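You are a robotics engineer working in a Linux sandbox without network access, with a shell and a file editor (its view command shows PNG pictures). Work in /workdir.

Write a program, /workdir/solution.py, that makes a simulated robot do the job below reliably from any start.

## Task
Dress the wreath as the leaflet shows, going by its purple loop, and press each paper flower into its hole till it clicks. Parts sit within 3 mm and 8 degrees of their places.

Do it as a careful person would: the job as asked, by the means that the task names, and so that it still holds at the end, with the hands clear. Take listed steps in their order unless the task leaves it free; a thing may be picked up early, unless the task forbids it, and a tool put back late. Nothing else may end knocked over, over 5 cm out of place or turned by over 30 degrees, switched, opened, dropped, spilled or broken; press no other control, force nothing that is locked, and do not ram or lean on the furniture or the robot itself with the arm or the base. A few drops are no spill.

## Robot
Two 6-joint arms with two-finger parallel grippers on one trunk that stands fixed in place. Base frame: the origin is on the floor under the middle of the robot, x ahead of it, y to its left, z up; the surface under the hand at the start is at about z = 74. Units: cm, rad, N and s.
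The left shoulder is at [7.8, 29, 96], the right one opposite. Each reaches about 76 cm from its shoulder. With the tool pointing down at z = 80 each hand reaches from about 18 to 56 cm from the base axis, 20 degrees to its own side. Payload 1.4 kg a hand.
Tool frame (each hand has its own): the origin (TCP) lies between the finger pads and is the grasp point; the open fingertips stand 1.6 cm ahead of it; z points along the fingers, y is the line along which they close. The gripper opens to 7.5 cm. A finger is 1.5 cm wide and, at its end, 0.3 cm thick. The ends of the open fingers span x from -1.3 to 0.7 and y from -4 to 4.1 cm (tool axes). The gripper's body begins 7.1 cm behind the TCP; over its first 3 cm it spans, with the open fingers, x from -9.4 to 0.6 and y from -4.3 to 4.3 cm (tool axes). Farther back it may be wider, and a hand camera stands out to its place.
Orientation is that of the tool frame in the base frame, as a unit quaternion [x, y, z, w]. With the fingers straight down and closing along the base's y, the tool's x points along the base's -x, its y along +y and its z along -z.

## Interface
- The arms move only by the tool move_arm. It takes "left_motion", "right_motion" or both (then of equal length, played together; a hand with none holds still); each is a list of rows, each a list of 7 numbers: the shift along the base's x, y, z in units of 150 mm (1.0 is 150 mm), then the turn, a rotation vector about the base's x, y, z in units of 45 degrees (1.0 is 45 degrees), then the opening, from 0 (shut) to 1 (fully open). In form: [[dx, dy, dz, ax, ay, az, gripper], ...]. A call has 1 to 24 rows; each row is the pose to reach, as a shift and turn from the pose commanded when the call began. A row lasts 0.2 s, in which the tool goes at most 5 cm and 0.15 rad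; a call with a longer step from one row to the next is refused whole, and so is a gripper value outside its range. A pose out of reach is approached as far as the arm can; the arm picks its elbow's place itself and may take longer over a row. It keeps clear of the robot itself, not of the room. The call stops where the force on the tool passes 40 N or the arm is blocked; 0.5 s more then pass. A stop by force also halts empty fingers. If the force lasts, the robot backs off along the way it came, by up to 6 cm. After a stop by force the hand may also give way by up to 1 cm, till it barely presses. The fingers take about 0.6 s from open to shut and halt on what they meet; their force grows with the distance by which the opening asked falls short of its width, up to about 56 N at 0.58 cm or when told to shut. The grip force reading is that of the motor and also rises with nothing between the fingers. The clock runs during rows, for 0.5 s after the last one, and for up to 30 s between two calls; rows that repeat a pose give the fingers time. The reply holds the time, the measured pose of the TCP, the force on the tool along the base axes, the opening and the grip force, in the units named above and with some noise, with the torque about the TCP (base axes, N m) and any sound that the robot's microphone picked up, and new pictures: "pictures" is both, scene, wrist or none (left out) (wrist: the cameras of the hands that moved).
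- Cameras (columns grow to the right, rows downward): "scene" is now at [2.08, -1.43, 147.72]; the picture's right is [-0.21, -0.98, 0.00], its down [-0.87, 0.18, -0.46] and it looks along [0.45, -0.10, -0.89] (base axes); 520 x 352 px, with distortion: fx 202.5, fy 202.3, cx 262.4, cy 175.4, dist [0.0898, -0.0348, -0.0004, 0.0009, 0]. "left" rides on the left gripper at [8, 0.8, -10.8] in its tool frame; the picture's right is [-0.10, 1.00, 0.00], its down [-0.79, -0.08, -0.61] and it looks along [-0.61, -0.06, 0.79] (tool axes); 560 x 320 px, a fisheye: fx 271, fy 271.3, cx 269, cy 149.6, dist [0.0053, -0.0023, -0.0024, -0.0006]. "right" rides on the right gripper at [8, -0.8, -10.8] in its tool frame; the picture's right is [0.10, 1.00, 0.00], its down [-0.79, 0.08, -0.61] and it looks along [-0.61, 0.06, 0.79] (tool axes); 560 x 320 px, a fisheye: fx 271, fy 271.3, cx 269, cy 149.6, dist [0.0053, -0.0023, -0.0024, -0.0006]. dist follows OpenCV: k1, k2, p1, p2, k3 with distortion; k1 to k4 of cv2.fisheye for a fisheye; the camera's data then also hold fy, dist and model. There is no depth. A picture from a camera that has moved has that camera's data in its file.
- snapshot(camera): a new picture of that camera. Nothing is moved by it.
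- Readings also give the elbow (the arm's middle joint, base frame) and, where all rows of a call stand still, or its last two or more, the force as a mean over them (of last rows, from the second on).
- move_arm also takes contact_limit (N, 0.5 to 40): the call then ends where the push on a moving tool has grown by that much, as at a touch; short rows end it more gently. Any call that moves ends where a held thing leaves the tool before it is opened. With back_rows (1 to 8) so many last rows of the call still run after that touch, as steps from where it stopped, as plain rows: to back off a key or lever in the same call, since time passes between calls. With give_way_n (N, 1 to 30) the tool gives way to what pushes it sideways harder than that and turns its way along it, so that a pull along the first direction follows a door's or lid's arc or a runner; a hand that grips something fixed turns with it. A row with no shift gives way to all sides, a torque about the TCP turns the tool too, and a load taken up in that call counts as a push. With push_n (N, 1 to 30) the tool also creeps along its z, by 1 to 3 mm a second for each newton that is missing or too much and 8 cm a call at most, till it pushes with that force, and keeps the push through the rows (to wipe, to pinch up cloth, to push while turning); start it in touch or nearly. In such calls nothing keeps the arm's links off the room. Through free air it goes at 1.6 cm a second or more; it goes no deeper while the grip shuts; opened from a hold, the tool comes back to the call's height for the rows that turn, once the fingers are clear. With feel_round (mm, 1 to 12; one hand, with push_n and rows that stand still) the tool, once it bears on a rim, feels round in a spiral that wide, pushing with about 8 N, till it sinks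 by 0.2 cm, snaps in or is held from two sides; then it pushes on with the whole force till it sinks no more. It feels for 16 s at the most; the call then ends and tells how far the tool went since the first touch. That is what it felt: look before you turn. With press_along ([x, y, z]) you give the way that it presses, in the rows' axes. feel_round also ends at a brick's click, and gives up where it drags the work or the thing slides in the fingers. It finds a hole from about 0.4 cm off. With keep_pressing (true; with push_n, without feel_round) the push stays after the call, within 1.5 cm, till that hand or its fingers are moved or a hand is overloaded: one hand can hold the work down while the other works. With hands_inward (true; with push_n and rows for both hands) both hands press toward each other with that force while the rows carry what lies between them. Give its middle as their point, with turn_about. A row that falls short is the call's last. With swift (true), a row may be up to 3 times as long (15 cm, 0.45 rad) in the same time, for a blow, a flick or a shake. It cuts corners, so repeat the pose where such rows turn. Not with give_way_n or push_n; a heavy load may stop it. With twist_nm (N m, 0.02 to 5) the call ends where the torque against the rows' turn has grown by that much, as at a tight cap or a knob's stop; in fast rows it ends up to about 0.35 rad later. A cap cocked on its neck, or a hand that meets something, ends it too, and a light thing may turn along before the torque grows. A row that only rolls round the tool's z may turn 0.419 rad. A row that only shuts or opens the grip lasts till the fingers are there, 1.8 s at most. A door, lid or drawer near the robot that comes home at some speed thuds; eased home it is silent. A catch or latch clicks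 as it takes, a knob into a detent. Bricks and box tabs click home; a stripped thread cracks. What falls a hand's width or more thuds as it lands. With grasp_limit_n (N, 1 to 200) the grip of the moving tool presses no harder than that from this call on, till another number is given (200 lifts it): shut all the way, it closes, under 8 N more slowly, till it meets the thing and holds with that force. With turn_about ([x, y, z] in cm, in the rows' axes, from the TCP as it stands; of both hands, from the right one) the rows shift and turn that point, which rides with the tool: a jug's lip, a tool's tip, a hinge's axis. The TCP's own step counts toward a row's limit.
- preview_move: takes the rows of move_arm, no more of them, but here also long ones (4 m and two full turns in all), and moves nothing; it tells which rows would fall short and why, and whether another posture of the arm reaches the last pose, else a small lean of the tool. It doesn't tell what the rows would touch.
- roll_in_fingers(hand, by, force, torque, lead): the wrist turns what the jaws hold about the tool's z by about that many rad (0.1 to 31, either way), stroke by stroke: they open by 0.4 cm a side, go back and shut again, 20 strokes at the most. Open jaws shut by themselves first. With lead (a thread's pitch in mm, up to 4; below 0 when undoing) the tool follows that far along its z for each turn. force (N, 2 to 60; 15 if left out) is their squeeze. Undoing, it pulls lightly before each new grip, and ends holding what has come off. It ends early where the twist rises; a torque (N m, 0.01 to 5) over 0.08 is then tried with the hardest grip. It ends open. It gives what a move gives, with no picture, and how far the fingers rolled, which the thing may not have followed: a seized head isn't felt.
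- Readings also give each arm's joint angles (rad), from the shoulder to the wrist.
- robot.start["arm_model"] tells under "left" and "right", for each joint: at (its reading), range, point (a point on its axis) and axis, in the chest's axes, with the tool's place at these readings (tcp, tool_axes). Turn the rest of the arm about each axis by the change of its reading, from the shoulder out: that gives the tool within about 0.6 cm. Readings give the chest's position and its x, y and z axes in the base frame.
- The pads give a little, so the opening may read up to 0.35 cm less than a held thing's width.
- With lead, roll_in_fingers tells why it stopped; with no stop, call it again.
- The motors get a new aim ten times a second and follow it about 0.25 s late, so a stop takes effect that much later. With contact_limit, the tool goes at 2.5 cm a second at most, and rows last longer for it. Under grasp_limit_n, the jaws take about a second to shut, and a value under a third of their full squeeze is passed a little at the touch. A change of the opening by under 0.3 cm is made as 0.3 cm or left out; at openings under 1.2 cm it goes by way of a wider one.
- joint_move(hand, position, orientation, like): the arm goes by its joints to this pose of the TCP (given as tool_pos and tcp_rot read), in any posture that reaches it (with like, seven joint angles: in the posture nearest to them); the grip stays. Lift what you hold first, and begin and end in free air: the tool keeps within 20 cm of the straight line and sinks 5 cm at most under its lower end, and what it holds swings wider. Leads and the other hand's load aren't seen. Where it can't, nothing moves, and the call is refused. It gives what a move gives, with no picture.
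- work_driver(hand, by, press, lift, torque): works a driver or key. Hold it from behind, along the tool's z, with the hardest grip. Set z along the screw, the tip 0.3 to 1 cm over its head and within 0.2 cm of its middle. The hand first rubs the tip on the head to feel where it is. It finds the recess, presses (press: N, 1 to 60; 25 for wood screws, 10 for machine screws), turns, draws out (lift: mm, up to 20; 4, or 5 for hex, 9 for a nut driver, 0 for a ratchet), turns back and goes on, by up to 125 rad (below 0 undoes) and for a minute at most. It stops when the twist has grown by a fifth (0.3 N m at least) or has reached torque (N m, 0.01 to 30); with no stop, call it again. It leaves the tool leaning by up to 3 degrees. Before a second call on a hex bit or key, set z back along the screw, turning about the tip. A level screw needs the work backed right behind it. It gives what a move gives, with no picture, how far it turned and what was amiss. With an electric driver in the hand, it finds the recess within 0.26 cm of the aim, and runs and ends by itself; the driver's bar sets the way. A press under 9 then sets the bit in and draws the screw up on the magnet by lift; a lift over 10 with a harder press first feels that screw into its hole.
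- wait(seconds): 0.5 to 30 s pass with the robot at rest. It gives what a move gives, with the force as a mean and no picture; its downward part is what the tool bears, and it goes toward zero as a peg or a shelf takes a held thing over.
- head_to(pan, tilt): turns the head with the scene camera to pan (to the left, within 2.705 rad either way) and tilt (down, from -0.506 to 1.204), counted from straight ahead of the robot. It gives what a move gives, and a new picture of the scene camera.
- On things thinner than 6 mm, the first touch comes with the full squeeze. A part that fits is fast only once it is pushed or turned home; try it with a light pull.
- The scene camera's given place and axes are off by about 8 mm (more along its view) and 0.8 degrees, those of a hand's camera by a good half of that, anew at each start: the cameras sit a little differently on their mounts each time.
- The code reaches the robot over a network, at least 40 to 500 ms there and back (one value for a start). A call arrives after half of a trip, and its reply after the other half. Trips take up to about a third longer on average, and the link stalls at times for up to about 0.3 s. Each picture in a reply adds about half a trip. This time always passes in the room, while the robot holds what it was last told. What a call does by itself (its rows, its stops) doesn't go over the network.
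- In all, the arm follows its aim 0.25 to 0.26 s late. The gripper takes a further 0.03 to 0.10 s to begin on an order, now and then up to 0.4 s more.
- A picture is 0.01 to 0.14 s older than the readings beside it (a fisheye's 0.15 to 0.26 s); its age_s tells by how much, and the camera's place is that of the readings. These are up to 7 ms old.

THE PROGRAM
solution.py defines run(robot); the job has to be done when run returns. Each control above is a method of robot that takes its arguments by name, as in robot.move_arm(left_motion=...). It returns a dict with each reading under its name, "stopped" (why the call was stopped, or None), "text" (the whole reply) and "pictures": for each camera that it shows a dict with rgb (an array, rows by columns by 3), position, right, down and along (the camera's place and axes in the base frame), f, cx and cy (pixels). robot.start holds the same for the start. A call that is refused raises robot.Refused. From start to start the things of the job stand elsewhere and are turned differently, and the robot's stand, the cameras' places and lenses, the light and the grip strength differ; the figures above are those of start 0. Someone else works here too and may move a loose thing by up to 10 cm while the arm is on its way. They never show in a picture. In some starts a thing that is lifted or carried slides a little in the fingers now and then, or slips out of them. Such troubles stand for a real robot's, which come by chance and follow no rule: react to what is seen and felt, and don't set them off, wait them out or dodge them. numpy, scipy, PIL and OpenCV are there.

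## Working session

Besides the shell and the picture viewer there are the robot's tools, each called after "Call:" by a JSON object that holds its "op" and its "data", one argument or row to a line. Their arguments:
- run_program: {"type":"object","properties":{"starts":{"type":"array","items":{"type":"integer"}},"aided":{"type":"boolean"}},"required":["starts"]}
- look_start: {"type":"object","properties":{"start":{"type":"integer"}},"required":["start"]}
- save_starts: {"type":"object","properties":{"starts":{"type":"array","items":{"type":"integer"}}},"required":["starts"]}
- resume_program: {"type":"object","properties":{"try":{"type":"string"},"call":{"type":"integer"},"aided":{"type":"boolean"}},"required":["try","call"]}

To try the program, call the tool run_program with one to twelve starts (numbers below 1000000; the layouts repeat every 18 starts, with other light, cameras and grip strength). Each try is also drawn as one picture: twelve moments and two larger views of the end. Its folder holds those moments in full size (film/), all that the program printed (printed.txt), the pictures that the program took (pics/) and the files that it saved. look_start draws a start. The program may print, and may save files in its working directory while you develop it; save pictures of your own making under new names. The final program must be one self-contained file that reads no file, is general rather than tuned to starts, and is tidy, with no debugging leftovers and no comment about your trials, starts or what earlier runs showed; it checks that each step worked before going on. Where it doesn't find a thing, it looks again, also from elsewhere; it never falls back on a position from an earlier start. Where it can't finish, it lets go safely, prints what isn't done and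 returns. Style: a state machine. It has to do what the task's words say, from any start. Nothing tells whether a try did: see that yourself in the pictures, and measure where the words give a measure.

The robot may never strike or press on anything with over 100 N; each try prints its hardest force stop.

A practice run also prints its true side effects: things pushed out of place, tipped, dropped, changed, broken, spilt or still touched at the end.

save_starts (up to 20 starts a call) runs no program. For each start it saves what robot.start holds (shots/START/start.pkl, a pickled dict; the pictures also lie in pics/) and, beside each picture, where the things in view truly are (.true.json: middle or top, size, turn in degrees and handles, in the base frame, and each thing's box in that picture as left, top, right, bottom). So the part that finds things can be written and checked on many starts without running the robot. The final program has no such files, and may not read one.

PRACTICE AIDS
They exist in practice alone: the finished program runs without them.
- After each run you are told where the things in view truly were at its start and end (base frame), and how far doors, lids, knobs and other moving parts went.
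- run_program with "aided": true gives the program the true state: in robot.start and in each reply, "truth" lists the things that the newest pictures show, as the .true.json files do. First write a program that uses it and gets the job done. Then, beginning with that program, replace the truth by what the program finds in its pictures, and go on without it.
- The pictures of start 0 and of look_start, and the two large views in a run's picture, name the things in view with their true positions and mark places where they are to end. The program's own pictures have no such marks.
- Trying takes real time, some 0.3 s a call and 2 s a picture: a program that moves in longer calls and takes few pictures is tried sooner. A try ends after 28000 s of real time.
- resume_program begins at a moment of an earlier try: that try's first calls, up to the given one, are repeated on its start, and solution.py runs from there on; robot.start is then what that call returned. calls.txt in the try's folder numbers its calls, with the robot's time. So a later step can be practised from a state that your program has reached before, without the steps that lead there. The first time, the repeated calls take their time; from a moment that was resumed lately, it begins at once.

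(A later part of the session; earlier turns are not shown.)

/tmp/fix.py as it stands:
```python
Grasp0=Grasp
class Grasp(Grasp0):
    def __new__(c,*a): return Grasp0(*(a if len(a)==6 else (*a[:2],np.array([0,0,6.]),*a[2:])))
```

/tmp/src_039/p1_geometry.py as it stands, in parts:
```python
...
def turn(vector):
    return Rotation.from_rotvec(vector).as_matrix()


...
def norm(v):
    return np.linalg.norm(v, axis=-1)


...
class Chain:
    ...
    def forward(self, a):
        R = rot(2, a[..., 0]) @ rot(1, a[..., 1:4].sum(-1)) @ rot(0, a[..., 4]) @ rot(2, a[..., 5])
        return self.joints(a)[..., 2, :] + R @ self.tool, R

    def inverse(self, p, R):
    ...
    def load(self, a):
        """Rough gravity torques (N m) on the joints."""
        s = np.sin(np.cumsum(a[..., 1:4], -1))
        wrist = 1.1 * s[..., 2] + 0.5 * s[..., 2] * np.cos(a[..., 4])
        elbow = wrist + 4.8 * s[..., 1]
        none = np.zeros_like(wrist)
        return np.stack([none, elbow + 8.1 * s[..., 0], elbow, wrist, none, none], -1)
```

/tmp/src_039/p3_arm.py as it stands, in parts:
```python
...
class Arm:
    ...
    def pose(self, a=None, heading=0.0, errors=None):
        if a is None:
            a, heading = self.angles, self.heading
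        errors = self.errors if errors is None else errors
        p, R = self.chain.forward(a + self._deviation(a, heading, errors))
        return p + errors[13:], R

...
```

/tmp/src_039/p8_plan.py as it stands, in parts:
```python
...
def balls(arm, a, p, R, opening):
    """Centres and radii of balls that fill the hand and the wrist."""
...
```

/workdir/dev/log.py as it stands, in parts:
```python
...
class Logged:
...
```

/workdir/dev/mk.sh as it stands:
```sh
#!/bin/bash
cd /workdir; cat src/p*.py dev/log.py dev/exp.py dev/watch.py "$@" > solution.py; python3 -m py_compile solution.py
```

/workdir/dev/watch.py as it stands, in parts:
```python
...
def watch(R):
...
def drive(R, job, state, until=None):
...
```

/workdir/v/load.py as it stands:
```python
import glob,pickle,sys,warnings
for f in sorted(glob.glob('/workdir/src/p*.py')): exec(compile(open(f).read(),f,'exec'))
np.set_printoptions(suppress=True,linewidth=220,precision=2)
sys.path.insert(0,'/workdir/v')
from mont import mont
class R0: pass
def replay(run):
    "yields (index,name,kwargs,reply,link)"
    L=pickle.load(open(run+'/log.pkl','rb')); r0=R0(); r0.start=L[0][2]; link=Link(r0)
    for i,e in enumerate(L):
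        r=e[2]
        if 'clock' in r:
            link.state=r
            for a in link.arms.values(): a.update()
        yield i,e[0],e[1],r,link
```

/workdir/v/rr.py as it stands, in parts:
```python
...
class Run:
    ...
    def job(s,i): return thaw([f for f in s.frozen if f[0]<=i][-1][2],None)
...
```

```bash
cd /workdir/runs/039_start834396 && ls pics/*.png | sed 's/pics\///' | sort -n | tr '\n' ' ' | cut -c1-6000; echo; head -5 calls.txt
```

```text
000_left.png 000_right.png 000_scene.png 009_scene.png 010_scene.png 011_scene.png 016_left.png 019_left.png 023_left.png 027_left.png 031_left.png 035_left.png 038_left.png 043_scene.png 048_right.png 052_right.png 055_right.png 059_right.png 063_right.png 067_right.png 070_right.png 074_scene.png 075_scene.png 076_scene.png 080_left.png 083_scene.png 086_left.png 092_right.png 098_left.png 104_right.png 110_left.png 117_right.png 123_left.png 129_right.png 136_left.png 143_right.png 146_scene.png 149_left.png 153_left.png 156_left.png 160_left.png 163_left.png 168_left.png 174_scene.png 177_left.png 180_left.png 184_left.png 187_left.png 191_left.png 198_scene.png 201_left.png 204_left.png 208_left.png 211_left.png 215_left.png 217_left.png 221_left.png 222_scene.png 224_left.png 227_left.png 229_left.png 239_scene.png 243_left.png 246_left.png 250_left.png 253_left.png 257_left.png 260_left.png 261_scene.png 263_left.png 265_left.png 278_left.png 281_left.png 283_left.png 294_left.png 298_left.png 314_left.png 317_left.png 319_left.png 322_left.png 323_scene.png 325_left.png 336_left.png 338_left.png 347_scene.png 351_right.png 354_right.png 357_right.png 361_right.png 364_right.png 368_right.png 377_scene.png 380_right.png 383_right.png 386_right.png 389_right.png 394_right.png 397_right.png 398_scene.png 400_right.png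 404_right.png 406_right.png 408_right.png 410_right.png 413_right.png 425_scene.png 428_left.png 433_right.png 438_left.png 443_right.png 449_left.png 454_right.png 459_left.png 464_right.png 470_left.png 476_right.png 480_scene.png 483_left.png 488_right.png 493_left.png 498_right.png 503_left.png 509_right.png 514_left.png 519_right.png 524_left.png 530_right.png 533_scene.png 536_left.png 539_left.png 542_left.png 545_left.png 549_left.png 558_scene.png 561_left.png 564_left.png 567_left.png 570_left.png 574_left.png 578_left.png 579_scene.png 581_left.png 592_left.png 594_left.png 596_left.png 598_left.png 607_scene.png 610_right.png 613_right.png 616_right.png 619_right.png 623_right.png 626_right.png 627_scene.png 629_right.png 636_right.png 638_right.png 640_right.png 642_right.png 650_scene.png 653_left.png 656_left.png 660_left.png 663_left.png 666_left.png 670_left.png 673_left.png 674_scene.png 676_left.png 683_left.png 685_left.png 693_scene.png 696_right.png 699_right.png 702_right.png 705_right.png 709_right.png 712_right.png 713_scene.png 715_right.png 717_right.png 723_right.png 725_right.png 727_right.png 736_scene.png 739_left.png 742_left.png 745_left.png 748_left.png 752_left.png 760_scene.png 763_left.png 766_left.png 769_left.png 772_left.png 776_left.png 779_left.png 780_scene.png 782_left.png 790_left.png 792_left.png 794_left.png 802_scene.png 805_right.png 808_right.png 811_right.png 814_right.png 817_right.png 821_right.png 830_scene.png 833_left.png 836_left.png 839_left.png 842_left.png 846_left.png 849_left.png 850_scene.png 852_left.png 862_left.png 864_left.png 866_left.png 868_left.png 876_scene.png 879_left.png 882_left.png 885_left.png 888_left.png 892_left.png 903_scene.png 906_left.png 909_left.png 913_left.png 916_left.png 919_left.png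 923_left.png 926_left.png 927_scene.png 929_left.png 936_left.png 938_left.png 940_left.png 948_scene.png 952_right.png 955_right.png 958_right.png 961_right.png 964_right.png 968_right.png 971_right.png 972_scene.png 974_right.png 984_right.png 986_right.png 988_right.png 990_right.png 998_scene.png 1001_right.png 1004_right.png 1008_right.png 1011_right.png 1014_right.png 1018_right.png 1022_right.png 1023_scene.png 1025_right.png 1033_right.png 1035_right.png 1037_right.png 1045_scene.png 1048_right.png 1051_right.png 1054_right.png 1057_right.png 1061_right.png 1064_right.png 1065_scene.png 1067_right.png 1075_right.png 1077_right.png 1080_right.png 1091_scene.png 1094_left.png 1097_left.png 1100_left.png 1103_left.png 1106_left.png 1110_left.png 1113_left.png 1114_scene.png 1116_left.png 1120_left.png 1122_left.png 1131_scene.png 1134_left.png 1139_right.png 1144_left.png 1149_right.png 1154_left.png 1160_right.png 1165_left.png 1170_right.png 1175_left.png 1180_right.png 1183_scene.png 1186_left.png 1189_scene.png 1192_right.png 1195_right.png 1198_scene.png 1201_left.png 1204_scene.png 1207_right.png 1210_right.png 1213_scene.png 1216_left.png 1221_right.png 1226_left.png 1231_right.png 1236_left.png 1242_right.png 1247_left.png 1252_right.png 1257_left.png 1262_right.png 1265_scene.png 1268_left.png 1273_right.png 1278_left.png 1283_right.png 1288_left.png 1294_right.png 1299_left.png 1304_right.png 1309_left.png 1314_right.png 1317_scene.png 

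1 0.8 s joint_move
2 3.7 s move_arm
3 4.6 s joint_move
4 5.5 s joint_move
5 9.6 s move_arm
```

```bash
cd /workdir/runs/039_start834396 && cat > /tmp/sheet.py <<'E'
import sys, cv2, numpy as np
d, out, cols = sys.argv[1], sys.argv[2], int(sys.argv[3]); names = sys.argv[4:]
ims = []
for n in names:
    im = cv2.imread(f'{d}/pics/{n}.png'); im = cv2.resize(im, (480, 290), interpolation=cv2.INTER_AREA)
    cv2.putText(im, n, (4, 16), 0, 0.55, (0, 255, 255), 2); ims.append(im)
while len(ims) % cols: ims.append(np.zeros_like(ims[0]))
cv2.imwrite(out, np.vstack([np.hstack(ims[i:i + cols]) for i in range(0, len(ims), cols)]))
E
python3 /tmp/sheet.py . /tmp/a.png 3 347_scene 351_right 354_right 357_right 361_right 364_right 368_right 377_scene 380_right 383_right 386_right 389_right; python3 /tmp/sheet.py . /tmp/b.png 3 394_right 397_right 398_scene 400_right 404_right 406_right 408_right 410_right 413_right 425_scene 433_right 480_scene
```

```text
(no output)
```

View /tmp/a.png

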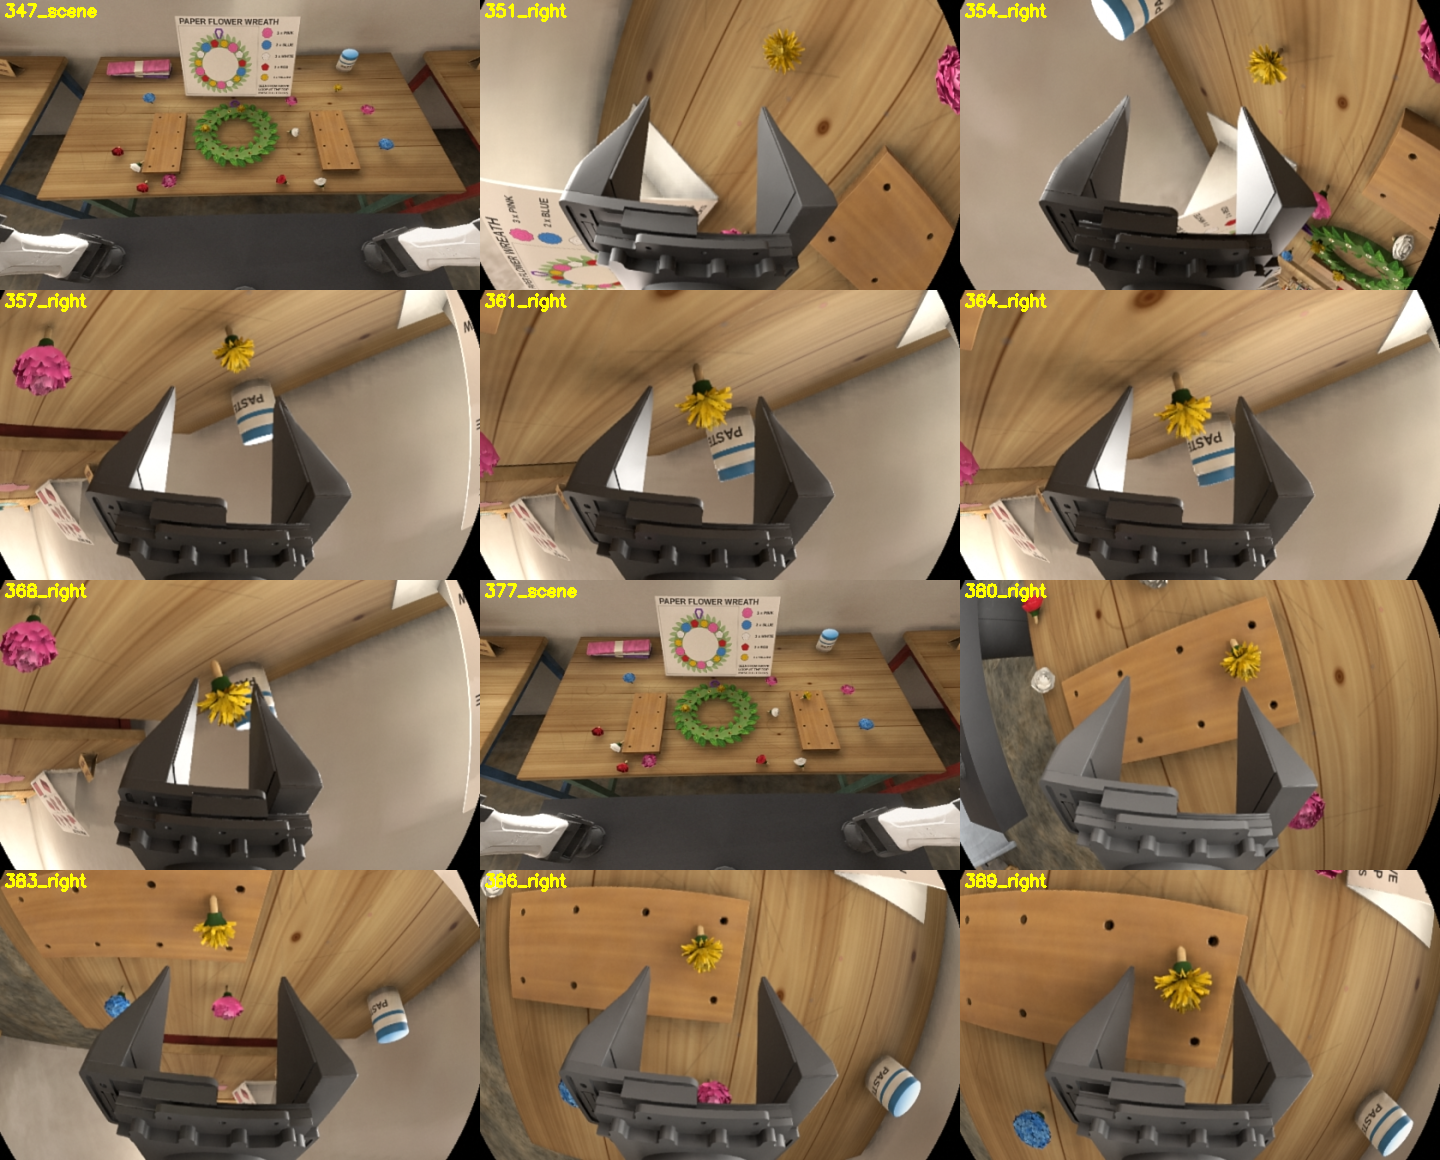

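View /tmp/b.png

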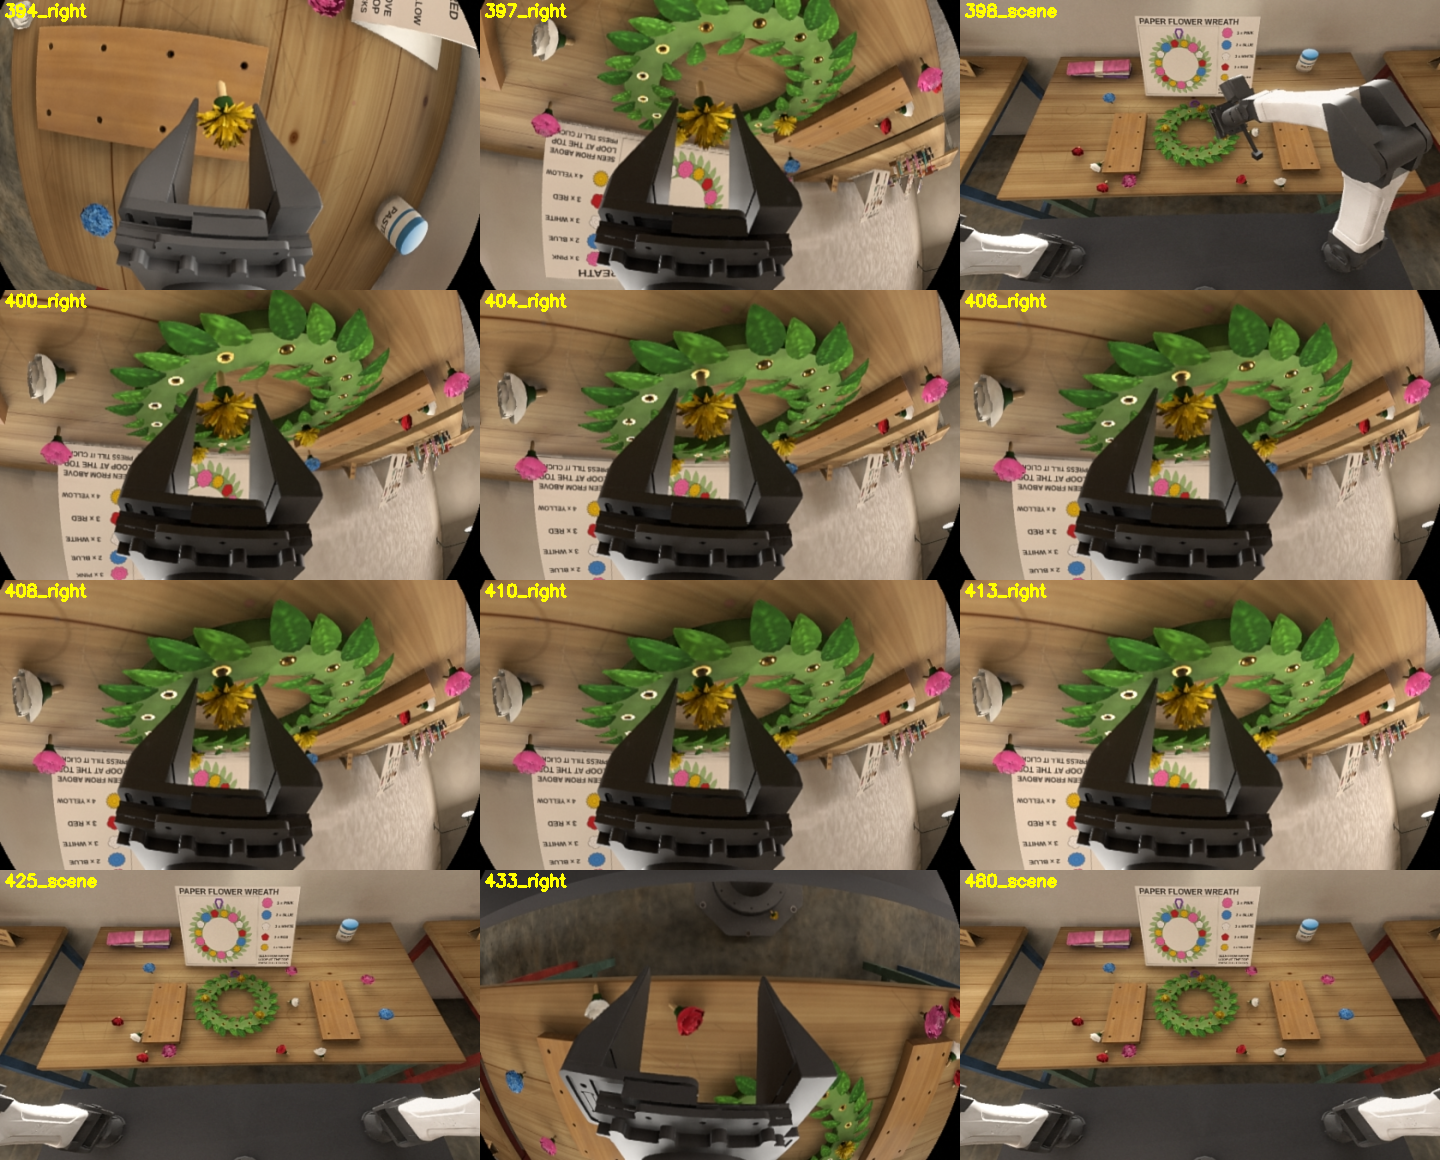

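```bash
cd /workdir/runs/039_start834396 && python3 /tmp/sheet.py . /tmp/a.png 3 000_scene 009_scene 011_scene 043_scene 074_scene 076_scene 080_left 083_scene 086_left 092_right 146_scene 149_left;  python3 /tmp/sheet.py . /tmp/b.png 3 153_left 156_left 160_left 163_left 168_left 174_scene 177_left 180_left 184_left 187_left 191_left 198_scene; sed -n 1,90p calls.txt | tr '\n' ';'
```

```text
1 0.8 s joint_move;2 3.7 s move_arm;3 4.6 s joint_move;4 5.5 s joint_move;5 9.6 s move_arm;6 10.6 s joint_move;7 11.8 s head_to;8 13.4 s head_to;9 13.7 s snapshot;10 17.8 s move_arm;11 21.3 s move_arm;12 22.2 s joint_move;13 22.4 s snapshot;14 25.4 s move_arm;15 26.2 s joint_move;16 26.4 s snapshot;17 29.8 s move_arm;18 30.7 s joint_move;19 30.9 s snapshot;20 38.2 s move_arm;21 39.1 s joint_move;22 39.3 s snapshot;23 43.3 s move_arm;24 44.2 s joint_move;25 44.4 s snapshot;26 47.8 s move_arm;27 48.7 s joint_move;28 48.9 s snapshot;29 52.2 s move_arm;30 53.1 s joint_move;31 53.3 s snapshot;32 56.7 s move_arm;33 60.1 s move_arm;34 61.0 s joint_move;35 62.1 s snapshot;36 66.5 s move_arm;37 70.2 s move_arm;38 71.1 s joint_move;39 71.3 s snapshot;40 74.7 s move_arm;41 75.6 s joint_move;42 75.7 s snapshot;43 79.3 s move_arm;44 80.2 s joint_move;45 80.4 s snapshot;46 84.6 s move_arm;47 85.5 s joint_move;48 85.7 s snapshot;49 90.1 s move_arm;50 91.0 s joint_move;51 91.1 s snapshot;52 94.9 s move_arm;53 95.8 s joint_move;54 96.0 s snapshot;55 99.0 s move_arm;56 99.9 s joint_move;57 100.1 s snapshot;58 105.5 s move_arm;59 106.4 s joint_move;60 107.4 s snapshot;61 107.9 s snapshot;62 117.6 s snapshot;63 123.2 s move_arm;64 124.1 s joint_move;65 124.3 s snapshot;66 129.0 s move_arm;67 129.9 s joint_move;68 130.1 s snapshot;69 135.6 s move_arm;70 136.5 s joint_move;71 136.7 s snapshot;72 141.0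 s move_arm;73 141.9 s joint_move;74 146.7 s move_arm;75 147.6 s joint_move;76 147.8 s snapshot;77 152.8 s move_arm;78 153.7 s joint_move;79 156.7 s move_arm;80 157.6 s joint_move;81 157.7 s snapshot;82 160.8 s move_arm;83 161.7 s joint_move;84 164.9 s move_arm;85 165.8 s joint_move;86 166.0 s snapshot;87 169.2 s move_arm;88 170.1 s joint_move;89 175.6 s move_arm;90 176.5 s joint_move;
```

View /tmp/a.png

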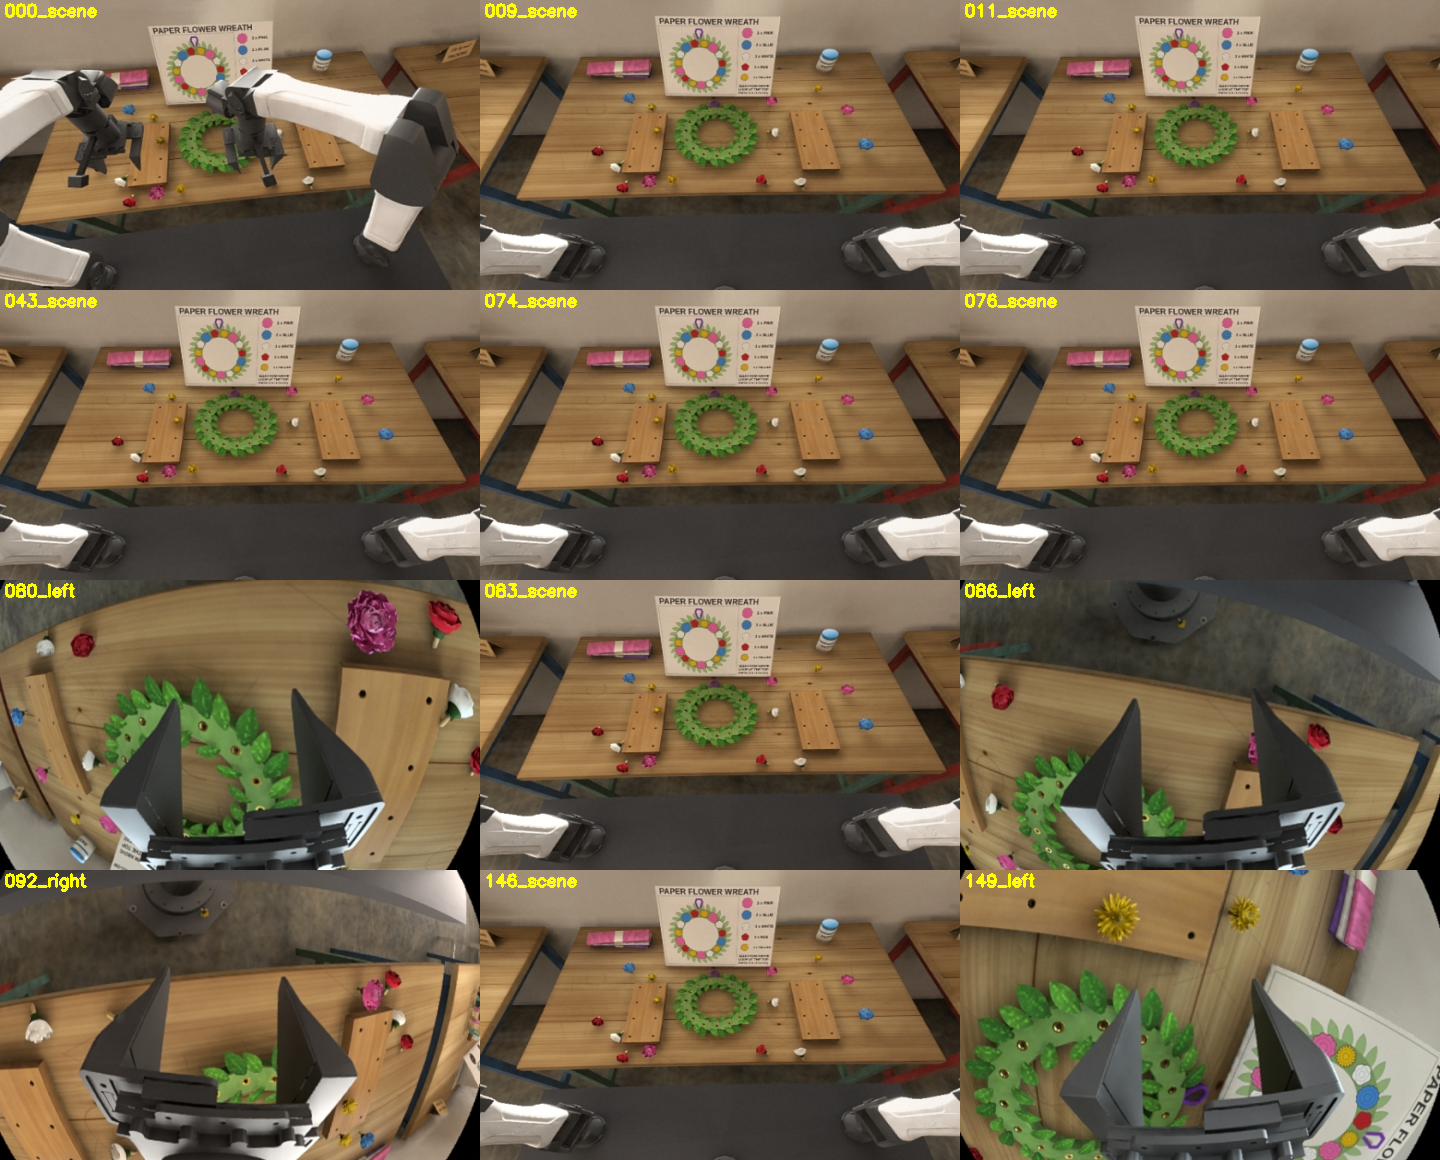

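```bash
cd /workdir && cp solution.py /tmp/final_039.py && cat runs/039_start834396/pics/080_left.json && cat > solution.py <<'E'
def run(robot):
    s = robot.start
    print(s['text'])
    print({k: v for k, v in s.items() if k.startswith('left')})
    r = robot.snapshot(camera='scene')
    for t in r['truth']:
        if 'chrys' in t['name']: print(t)
    r = robot.snapshot(camera='left')
    for t in r['truth']:
        if 'chrys' in t['name']: print(t)
    r = robot.wait(seconds=2); print(r['text'])
E
```

```text
{"position": [29.28, 16.73, 96.37], "right": [0.0821, 0.9472, -0.3098], "down": [0.9066, 0.0581, 0.4179], "along": [0.4139, -0.3151, -0.854], "f": 271.0, "cx": 269.0, "cy": 149.6, "fy": 271.3, "dist": [0.0053, -0.0023, -0.0024, -0.0006], "model": "fisheye", "age_s": 0.188}
```

Call:
{"op": "resume_program", "data": {
  "try": "039_start834396",
  "call": 63,
  "aided": true
}}

```text
start 834396: the program ran to its end; ended at 127 s after 3 calls; force stops 0; side effects: wreath mum2 is still touched; picture: runs/040_start834396/film.png
truly, at the start (base frame, cm): leafy wreath ring middle [51.6, 1.9, 75.2], turned -89.0 degrees; peony head middle [29.7, 22.3, 76.5], turned 167.0 degrees; rose head middle [28.4, -24.8, 75.2], turned -162.0 degrees; chrysanthemum head middle [72.4, -38.6, 76.2], turned 82.0 degrees; hydrangea head middle [67.4, 34.6, 76.6], turned -114.0 degrees; rose head middle [29.8, -13.3, 75.2], turned -118.0 degrees; rose head middle [36.5, 33.3, 76.2], turned 133.0 degrees; peony head middle [59.2, -46.2, 76.5], turned -105.0 degrees; chrysanthemum head middle [62.9, 25.9, 76.2], turned 106.0 degrees; rose head middle [43.5, 41.7, 75.2], turned 16.0 degrees; hydrangea head middle [42.8, -47.7, 76.6], turned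 -57.0 degrees; rose head middle [50.6, -18.6, 75.2], turned 63.0 degrees; chrysanthemum head middle [30.5, 15.5, 76.2], turned 82.0 degrees; peony head middle [64.8, -19.5, 76.5], turned -2.0 degrees; rose head middle [29.2, 30.5, 75.2], turned -2.0 degrees; chrysanthemum head middle [50.7, 22.3, 77.0], turned -90.0 degrees
truly, at the end (base frame, cm): leafy wreath ring middle [51.6, 1.9, 75.2], turned -89.0 degrees; peony head middle [29.7, 22.3, 76.5], turned 167.0 degrees; rose head middle [28.4, -24.8, 75.2], turned -162.0 degrees; chrysanthemum head middle [72.4, -38.6, 76.2], turned 82.0 degrees; hydrangea head middle [67.4, 34.6, 76.6], turned -114.0 degrees; rose head middle [29.8, -13.3, 75.2], turned -118.0 degrees; rose head middle [36.5, 33.3, 76.2], turned 133.0 degrees; peony head middle [59.2, -46.2, 76.5], turned -105.0 degrees; chrysanthemum head middle [62.9, 25.9, 76.2], turned 106.0 degrees; rose head middle [43.5, 41.7, 75.2], turned 16.0 degrees; hydrangea head middle [42.8, -47.7, 76.6], turned -57.0 degrees; rose head middle [50.6, -18.6, 75.2], turned 63.0 degrees; chrysanthemum head middle [13.9, 9.5, 6.6], turned -50.0 degrees; peony head middle [64.8, -19.5, 76.5], turned -2.0 degrees; rose head middle [29.2, 30.5, 75.2], turned -2.0 degrees; flower block middle [47.0, 26.0, 75.1], turned -90.0 degrees
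 [0.01, -0.01, 96.01]
chest axes: [[1.0, 0.0, 0.0], [0.0, 1.0, 0.0], [0.0, 0.0, 1.0]]
head pan, tilt: [-0.002, 1.051]
{'left_tool_pos': [34.67, 12.38, 84.8], 'left_tcp_rot': [0.01, 0.982, -0.146, -0.115], 'left_wrist_force': [-7.7, 2.3, -0.1], 'left_mean force': [-7.48, 2.16, 0.3], 'left_wrist_torque': [0.08, 0.01, -0.1], 'left_opening': 7.5, 'left_gripper_force': 0.1, 'left_joint angles': [0.342, 0.614, 0.0, 1.644, 1.009, 1.218, 0.298], 'left_elbow': [22.2, 24.18, 117.62], "left joints allow a turn about the tool's z of": [2.443, -1.745]}
{'name': 'chrysanthemum head', 'centre': [72.4, -38.6, 76.2], 'size': [3.9, 3.9, 4.4], 'yaw': 82.0, 'tilt': 0, 'foot_top_z': [74.0, 78.4]}
{'name': 'chrysanthemum head', 'centre': [62.9, 25.9, 76.2], 'size': [3.9, 3.9, 4.4], 'yaw': 106.0, 'tilt': 0, 'foot_top_z': [74.0, 78.4]}
{'name': 'chrysanthemum head', 'centre': [25.8, 8.4, 75.1], 'size': [3.9, 3.9, 4.4], 'yaw': -96.0, 'tilt': 75, 'foot_top_z': [72.1, 78.0]}
{'name': 'chrysanthemum head', 'centre': [50.7, 22.3, 77.0], 'size': [3.9, 3.9, 4.4], 'yaw': -90.0, 'tilt': 0, 'foot_top_z': [74.8, 79.2]}
{'name': 'chrysanthemum head', 'centre': [72.4, -38.6, 76.2], 'size': [3.9, 3.9, 4.4], 'yaw': 82.0, 'tilt': 0, 'foot_top_z': [74.0, 78.4]}
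{'name': 'chrysanthemum head', 'centre': [62.9, 25.9, 76.2], 'size': [3.9, 3.9, 4.4], 'yaw': 106.0, 'tilt': 0, 'foot_top_z': [74.0, 78.4]}
{'name': 'chrysanthemum head', 'centre': [19.6, 10.5, 34.1], 'size': [3.9, 3.9, 4.4], 'yaw': -110.0, 'tilt': 51, 'foot_top_z': [30.6, 37.6]}
{'name': 'chrysanthemum head', 'centre': [50.7, 22.3, 77.0], 'size': [3.9, 3.9, 4.4], 'yaw': -90.0, 'tilt': 0, 'foot_top_z': [74.8, 79.2]}
clock: 126.4
left_tool_pos: [34.71, 12.37, 84.8]
left_tcp_rot: [0.01, 0.983, -0.146, -0.114]
left_wrist_force: [-8.1, 2.4, 0.1]
left_mean force: [-7.48, 2.5, 0.52]
left_wrist_torque: [0.09, -0.02, -0.04]
left_opening: 7.5
left_gripper_force: 0.0
left_joint angles: [0.342, 0.616, 0.0, 1.644, 1.009, 1.218, 0.298]
left_elbow: [22.2, 24.18, 117.62]
right_tool_pos: [14.06, -54.49, 102.07]
right_tcp_rot: [0.582, 0.805, -0.07, 0.097]
right_wrist_force: [-1.2, 1.2, -0.4]
right_mean force: [-0.21, 0.78, -0.51]
right_wrist_torque: [-0.01, 0.02, 0.0]
right_opening: 7.5
right_gripper_force: 0.1
right_joint angles: [-1.253, -0.096, 0.0, 1.74, 1.257, 1.571, -0.002]
right_elbow: [5.79, -29.49, 122.3]
chest position: [0.01, -0.01, 96.01]
chest axes: [[1.0, 0.0, 0.0], [0.0, 1.0, 0.0], [0.0, 0.0, 1.0]]
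head pan, tilt: [-0.002, 1.051]
heard: thud
```

```bash
cd /workdir && cat dev/log.py | head -60; cat > dev/e20.py <<'E'
def run(robot):
    R = Logged(robot); watch(R); job = Job(R)
    drive(R, job, job.prepare, lambda j, n: n == 'inspect')
E
dev/mk.sh dev/e20.py
```

```text
# ---------------------------------------------------------------- DEV
import pickle, traceback, time
np.set_printoptions(suppress=True, linewidth=220, precision=2)
class Logged:
    def __init__(s, robot):
        s._r = robot; s.start = robot.start; s.Refused = robot.Refused; s.log = [('start', {}, robot.start)]; s.notes = []
        s.truth = robot.start.get('truth', [])
    def __getattr__(s, name):
        f = getattr(s._r, name)
        def call(**k):
            try: r = f(**k)
            except s.Refused as e:
                s.note('REFUSED', name, e); raise
            s.log.append((name, k, r))
            if r.get('truth'): s.truth = r['truth']
            return r
        return call
    def note(s, *a):
        s.notes.append(f'{len(s.log)-1}: ' + ' '.join(str(np.round(x, 2)) if isinstance(x, (float, np.ndarray)) else str(x) for x in a))
    def save(s):
        pickle.dump(s.log, open('log.pkl', 'wb')); open('notes.txt', 'w').write('\n'.join(s.notes) + '\n')
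def extra(r):
    return [l for l in r['text'].split('\n') if l and not l.startswith(('left_', 'right_', 'chest', 'head pan', 'clock', 'pictures', 'stops so far', 'stopped in', 'left joints allow', 'right joints allow'))]
```

Call:
{"op": "run_program", "data": {
  "starts": [834396],
  "aided": true
}}

```text
start 834396: the program ran to its end; ended at 133 s after 70 calls; force stops 0; side effects: none; picture: runs/041_start834396/film.png
truly, at the start (base frame, cm): leafy wreath ring middle [51.6, 1.9, 75.2], turned -89.0 degrees; peony head middle [29.7, 22.3, 76.5], turned 167.0 degrees; rose head middle [28.4, -24.8, 75.2], turned -162.0 degrees; chrysanthemum head middle [72.4, -38.6, 76.2], turned 82.0 degrees; hydrangea head middle [67.4, 34.6, 76.6], turned -114.0 degrees; rose head middle [29.8, -13.3, 75.2], turned -118.0 degrees; rose head middle [36.5, 33.3, 76.2], turned 133.0 degrees; peony head middle [59.2, -46.2, 76.5], turned -105.0 degrees; chrysanthemum head middle [62.9, 25.9, 76.2], turned 106.0 degrees; rose head middle [43.5, 41.7, 75.2], turned 16.0 degrees; hydrangea head middle [42.8, -47.7, 76.6], turned -57.0 degrees; rose head middle [50.6, -18.6, 75.2], turned 63.0 degrees; chrysanthemum head middle [30.5, 15.5, 76.2], turned 82.0 degrees; peony head middle [64.8, -19.5, 76.5], turned -2.0 degrees; rose head middle [29.2, 30.5, 75.2], turned -2.0 degrees; chrysanthemum head middle [50.7, 22.3, 77.0], turned -90.0 degrees
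truly, at the end (base frame, cm): leafy wreath ring middle [51.6, 1.9, 75.2], turned -89.0 degrees; peony head middle [29.7, 22.3, 76.5], turned 167.0 degrees; rose head middle [28.4, -24.8, 75.2], turned -162.0 degrees; chrysanthemum head middle [72.4, -38.6, 76.2], turned 82.0 degrees; hydrangea head middle [67.4, 34.6, 76.6], turned -114.0 degrees; rose head middle [29.8, -13.3, 75.2], turned -118.0 degrees; rose head middle [36.5, 33.3, 76.2], turned 133.0 degrees; peony head middle [59.2, -46.2, 76.5], turned -105.0 degrees; chrysanthemum head middle [62.9, 25.9, 76.2], turned 106.0 degrees; rose head middle [43.5, 41.7, 75.2], turned 16.0 degrees; hydrangea head middle [42.8, -47.7, 76.6], turned -57.0 degrees; rose head middle [50.6, -18.6, 75.2], turned 63.0 degrees; chrysanthemum head middle [30.5, 15.5, 76.2], turned 82.0 degrees; peony head middle [64.8, -19.5, 76.5], turned -2.0 degrees; rose head middle [29.2, 30.5, 75.2], turned -2.0 degrees; chrysanthemum head middle [50.7, 22.3, 77.0], turned -90.0 degrees
Not done: holes [1, 2, 3, 4, 5, 6, 7, 8, 9, 10, 11, 12, 13, 14, 15], counted clockwise from the loop.
```

```bash
cd /workdir && cat runs/041_start834396/notes.txt | cut -c1-250; sed -n 58,72p runs/041_start834396/calls.txt | tr '\n' ';'; echo; cat runs/041_start834396/pics/080_left.json; ls runs/041_start834396/pics | tr '\n' ' '; cat v/x7.py
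```

```text
0: PREPARE clock 0.0 left  hole None cpu 0
34:    calib left 7 [50.38  1.5   0.02] 0.77 [ 0.01  0.28 -0.07  1.28  0.54 -0.24] [ 0.58 -0.27 -0.22] [ 0.47  0.01 -0.03]
59:    calib right 7 [50.45  2.17  0.03] 0.82 [ 0.01  0.31 -0.18  2.59  0.92 -1.06] [ 0.36  0.16 -0.87] [ 0.78  0.59 -0.12]
61:    pattern True ring [50.47  1.82  0.03] shift [ 0.96 -0.41  0.  ] order [0, 11, 5, 8, 14, 6, 7, 10, 9, 13, 12, 1, 2, 3, 4]
61: SURVEY clock 104.1 left  hole None cpu 10
62:    seated 0 missing 0 ring [50.45  1.84  0.03] boards [ 47.93 -31.57   0.02  46.84  25.75   0.02]
62: INSPECT clock 104.1 left yellow [30.8 15.  76.8] ? tries 0 hole 0 cpu 11
68:    fit t 7 [30.32 15.26 76.92] slip [-0.01 -0.01  0.01] like 0.96
68:    locate True 2 yellow [30.3 15.2 76.8] t0 az0 tries 0.25 centre [30.3 15.2 76.3] truth chrys [30.5, 15.5, 76.2] t0
70: END seated 0 clock 133.0
58 103.2 s move_arm;59 104.1 s joint_move;60 104.9 s snapshot;61 105.4 s snapshot;62 111.7 s snapshot;63 117.0 s move_arm;64 117.9 s joint_move;65 118.0 s snapshot;66 124.7 s move_arm;67 125.6 s joint_move;68 125.8 s snapshot;69 132.2 s move_arm;70 133.0 s joint_move;
{"position": [29.14, 16.52, 96.39], "right": [0.068, 0.9557, -0.2863], "down": [0.8989, 0.0659, 0.4332], "along": [0.4328, -0.2869, -0.8545], "f": 271.0, "cx": 269.0, "cy": 149.6, "fy": 271.3, "dist": [0.0053, -0.0023, -0.0024, -0.0006], "model": "fisheye", "age_s": 0.191}000_left.json 000_left.png 000_right.json 000_right.png 000_scene.json 000_scene.png 009_scene.json 009_scene.png 010_scene.json 010_scene.png 011_scene.json 011_scene.png 016_left.json 016_left.png 019_left.json 019_left.png 023_left.json 023_left.png 027_left.json 027_left.png 031_left.json 031_left.png 035_left.json 035_left.png 038_left.json 038_left.png 043_scene.json 043_scene.png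 048_right.json 048_right.png 052_right.json 052_right.png 056_right.json 056_right.png 059_right.json 059_right.png 063_right.json 063_right.png 067_right.json 067_right.png 070_right.json 070_right.png 074_scene.json 074_scene.png 075_scene.json 075_scene.png 076_scene.json 076_scene.png 080_left.json 080_left.png 084_left.json 084_left.png exec(open('/workdir/v/rr.py').read())
r=Run(sys.argv[1]); s=sys.argv[2]; j=r.job(int(sys.argv[3])); arm=j.link.arms[s]
for i in range(int(sys.argv[3]),int(sys.argv[4])):
    n,k,rep=r.L[i]
    if n=='snapshot': continue
    a=r.meta[i][s][0]; p,M=arm.chain.forward(a); c,rad=balls(arm,a,p,M,r.meta[i][s][2]); b=body_distance(c)-rad
    m=np.array(k.get(s+'_motion',[[0]*7]))
    print(i,n,len(m),'first',15*m[0,:3],'last',15*m[-1,:3],'tcp',p,'lean',deg(np.arccos(-M[2,2])),'body',b.min().round(2),b.argmin(),'F',rep[s+'_wrist_force'],'t',rep['clock'],[e[-95:] for e in extra(rep)])
```

```bash
cd /workdir && cat > v/x20.py <<'E'
exec(open('/workdir/v/rr.py').read())
r=Run(sys.argv[1]); s=sys.argv[2]; i=int(sys.argv[3]); j=r.job(62); arm=j.link.arms[s]
n,k,rep=r.L[i]; m=np.array(k[s+'_motion'])
a0=r.meta[i-1][s][0]; p0,R0=arm.chain.forward(a0)
F=np.array([30.5,15.5,76.2])
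for row in m:
    p=p0+15*row[:3]; M=turn(row[3:6]*np.pi/4)@R0
    a=arm.chain.inverse(p,M); pt,Mt=arm.pose(a)
    c,rad=balls(arm,a,pt,Mt,7.5)
    d=norm(c-F)-rad-2.2
    print(pt.round(1),'lowest',(c[:,2]-rad).min().round(1),'gap to flower',d.min().round(1))
E
python3 v/x20.py 041_start834396 left 63
```

```text
[ 15.5  54.5 102.3] lowest 100.5 gap to flower 44.0
[ 19.   53.9 101.3] lowest 99.4 gap to flower 42.0
[ 22.4  52.8 100.2] lowest 98.2 gap to flower 39.8
[25.7 51.2 99.1] lowest 97.0 gap to flower 37.4
[28.7 49.1 97.9] lowest 95.7 gap to flower 34.8
[31.5 46.6 96.7] lowest 94.5 gap to flower 32.0
[33.9 43.6 95.5] lowest 93.2 gap to flower 29.1
[36.  40.3 94.2] lowest 91.9 gap to flower 26.1
[37.5 36.7 92.9] lowest 90.5 gap to flower 23.0
[38.6 32.9 91.6] lowest 89.2 gap to flower 19.9
[39.2 28.9 90.3] lowest 87.8 gap to flower 16.9
[39.2 24.9 89. ] lowest 86.4 gap to flower 14.0
[38.6 20.8 87.6] lowest 85.0 gap to flower 11.6
[37.5 16.9 86.2] lowest 83.6 gap to flower 8.3
[35.8 13.1 84.9] lowest 82.2 gap to flower 5.3
[35.3 12.1 84.5] lowest 81.8 gap to flower 4.6
[35.3 12.1 84.5] lowest 81.8 gap to flower 4.6
[35.3 12.1 84.5] lowest 81.8 gap to flower 4.6
```

```bash
cd /workdir && python3 - <<'E'
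import pickle, numpy as np
L=pickle.load(open('runs/041_start834396/log.pkl','rb'))
m=L[63][1]['left_motion']
open('solution.py','w').write('''
import numpy as np
from scipy.spatial.transform import Rotation as Ro
M=np.array(%r)
def show(robot):
    r = robot.snapshot(camera='scene')
    print(r['clock'], r['left_tool_pos'], [(t['centre'], t['tilt']) for t in r['truth'] if 'chrys' in t['name'] and t['centre'][0] < 45])
def run(robot):
    show(robot)
    last = np.zeros(7)
    for part in np.array_split(M, 6):
        rows = [[*(x[:3] - last[:3]), *((Ro.from_rotvec(x[3:6]*np.pi/4) * Ro.from_rotvec(last[3:6]*np.pi/4).inv()).as_rotvec() / (np.pi/4)), 1.0] for x in part]
        r = robot.move_arm(left_motion=[[float(v) for v in row] for row in rows]); last = part[-1]
        show(robot)
    for _ in range(3):
        robot.wait(seconds=1); show(robot)
''' % m)
E
```

```text
(no output)
```

Call:
{"op": "resume_program", "data": {
  "try": "039_start834396",
  "call": 62,
  "aided": true
}}

```text
start 834396: the program crashed; ended at 118 s after 1 calls; force stops 0; side effects: none; picture: runs/042_start834396/film.png
truly, at the start (base frame, cm): leafy wreath ring middle [51.6, 1.9, 75.2], turned -89.0 degrees; peony head middle [29.7, 22.3, 76.5], turned 167.0 degrees; rose head middle [28.4, -24.8, 75.2], turned -162.0 degrees; chrysanthemum head middle [72.4, -38.6, 76.2], turned 82.0 degrees; hydrangea head middle [67.4, 34.6, 76.6], turned -114.0 degrees; rose head middle [29.8, -13.3, 75.2], turned -118.0 degrees; rose head middle [36.5, 33.3, 76.2], turned 133.0 degrees; peony head middle [59.2, -46.2, 76.5], turned -105.0 degrees; chrysanthemum head middle [62.9, 25.9, 76.2], turned 106.0 degrees; rose head middle [43.5, 41.7, 75.2], turned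 16.0 degrees; hydrangea head middle [42.8, -47.7, 76.6], turned -57.0 degrees; rose head middle [50.6, -18.6, 75.2], turned 63.0 degrees; chrysanthemum head middle [30.5, 15.5, 76.2], turned 82.0 degrees; peony head middle [64.8, -19.5, 76.5], turned -2.0 degrees; rose head middle [29.2, 30.5, 75.2], turned -2.0 degrees; chrysanthemum head middle [50.7, 22.3, 77.0], turned -90.0 degrees
truly, at the end (base frame, cm): leafy wreath ring middle [51.6, 1.9, 75.2], turned -89.0 degrees; peony head middle [29.7, 22.3, 76.5], turned 167.0 degrees; rose head middle [28.4, -24.8, 75.2], turned -162.0 degrees; chrysanthemum head middle [72.4, -38.6, 76.2], turned 82.0 degrees; hydrangea head middle [67.4, 34.6, 76.6], turned -114.0 degrees; rose head middle [29.8, -13.3, 75.2], turned -118.0 degrees; rose head middle [36.5, 33.3, 76.2], turned 133.0 degrees; peony head middle [59.2, -46.2, 76.5], turned -105.0 degrees; chrysanthemum head middle [62.9, 25.9, 76.2], turned 106.0 degrees; rose head middle [43.5, 41.7, 75.2], turned 16.0 degrees; hydrangea head middle [42.8, -47.7, 76.6], turned -57.0 degrees; rose head middle [50.6, -18.6, 75.2], turned 63.0 degrees; chrysanthemum head middle [30.5, 15.5, 76.2], turned 82.0 degrees; peony head middle [64.8, -19.5, 76.5], turned -2.0 degrees; rose head middle [29.2, 30.5, 75.2], turned -2.0 degrees; chrysanthemum head middle [50.7, 22.3, 77.0], turned -90.0 degrees
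Traceback (most recent call last):
  File "solution.py", line 9, in run
    show(robot)
    ~~~~^^^^^^^
  File "solution.py", line 7, in show
    print(r['clock'], r['left_tool_pos'], [(t['centre'], t['tilt']) for t in r['truth'] if 'chrys' in t['name'] and t['centre'][0] < 45])
          ~^^^^^^^^^
KeyError: 'clock'
```

```bash
cd /workdir && sed -i "s/print(r\['clock'\], r\['left_tool_pos'\], /print(/; s/; last = part\[-1\]/; last = part[-1]; print(r['clock'], r['left_tool_pos'], end=' ')/" solution.py && tail -12 solution.py | cut -c1-200
```

```text
def show(robot):
    r = robot.snapshot(camera='scene')
    print([(t['centre'], t['tilt']) for t in r['truth'] if 'chrys' in t['name'] and t['centre'][0] < 45])
def run(robot):
    show(robot)
    last = np.zeros(7)
    for part in np.array_split(M, 6):
        rows = [[*(x[:3] - last[:3]), *((Ro.from_rotvec(x[3:6]*np.pi/4) * Ro.from_rotvec(last[3:6]*np.pi/4).inv()).as_rotvec() / (np.pi/4)), 1.0] for x in part]
        r = robot.move_arm(left_motion=[[float(v) for v in row] for row in rows]); last = part[-1]; print(r['clock'], r['left_tool_pos'], end=' ')
        show(robot)
    for _ in range(3):
        robot.wait(seconds=1); show(robot)
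```

Call:
{"op": "resume_program", "data": {
  "try": "039_start834396",
  "call": 62,
  "aided": true
}}

```text
start 834396: the program ran to its end; ended at 133 s after 19 calls; force stops 0; side effects: wreath mum2 is still touched; picture: runs/043_start834396/film.png
truly, at the start (base frame, cm): leafy wreath ring middle [51.6, 1.9, 75.2], turned -89.0 degrees; peony head middle [29.7, 22.3, 76.5], turned 167.0 degrees; rose head middle [28.4, -24.8, 75.2], turned -162.0 degrees; chrysanthemum head middle [72.4, -38.6, 76.2], turned 82.0 degrees; hydrangea head middle [67.4, 34.6, 76.6], turned -114.0 degrees; rose head middle [29.8, -13.3, 75.2], turned -118.0 degrees; rose head middle [36.5, 33.3, 76.2], turned 133.0 degrees; peony head middle [59.2, -46.2, 76.5], turned -105.0 degrees; chrysanthemum head middle [62.9, 25.9, 76.2], turned 106.0 degrees; rose head middle [43.5, 41.7, 75.2], turned 16.0 degrees; hydrangea head middle [42.8, -47.7, 76.6], turned -57.0 degrees; rose head middle [50.6, -18.6, 75.2], turned 63.0 degrees; chrysanthemum head middle [30.5, 15.5, 76.2], turned 82.0 degrees; peony head middle [64.8, -19.5, 76.5], turned -2.0 degrees; rose head middle [29.2, 30.5, 75.2], turned -2.0 degrees; chrysanthemum head middle [50.7, 22.3, 77.0], turned -90.0 degrees
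truly, at the end (base frame, cm): leafy wreath ring middle [51.6, 1.9, 75.2], turned -89.0 degrees; peony head middle [29.7, 22.3, 76.5], turned 167.0 degrees; rose head middle [28.4, -24.8, 75.2], turned -162.0 degrees; chrysanthemum head middle [72.4, -38.6, 76.2], turned 82.0 degrees; hydrangea head middle [67.4, 34.6, 76.6], turned -114.0 degrees; rose head middle [29.8, -13.3, 75.2], turned -118.0 degrees; rose head middle [36.5, 33.3, 76.2], turned 133.0 degrees; peony head middle [59.2, -46.2, 76.5], turned -105.0 degrees; chrysanthemum head middle [62.9, 25.9, 76.2], turned 106.0 degrees; rose head middle [43.5, 41.7, 75.2], turned 16.0 degrees; hydrangea head middle [42.8, -47.7, 76.6], turned -57.0 degrees; rose head middle [50.6, -18.6, 75.2], turned 63.0 degrees; peony head middle [64.8, -19.5, 76.5], turned -2.0 degrees; rose head middle [29.2, 30.5, 75.2], turned -2.0 degrees; flower block middle [47.0, 26.0, 75.1], turned -90.0 degrees
[([30.5, 15.5, 76.2], 0)]
119.2 [21.18, 52.79, 100.07] [([30.5, 15.5, 76.2], 0)]
120.8 [30.09, 46.8, 96.53] [([30.5, 15.5, 76.2], 0)]
122.3 [36.31, 37.17, 92.76] [([30.5, 15.5, 76.2], 0)]
123.9 [38.13, 25.52, 89.05] [([30.5, 15.5, 76.2], 0)]
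125.5 [35.07, 13.75, 85.14] [([30.5, 15.5, 76.2], 0)]
127.0 [34.78, 12.79, 84.74] [([29.4, 10.9, 75.5], 51)]
[]
[]
[]
```

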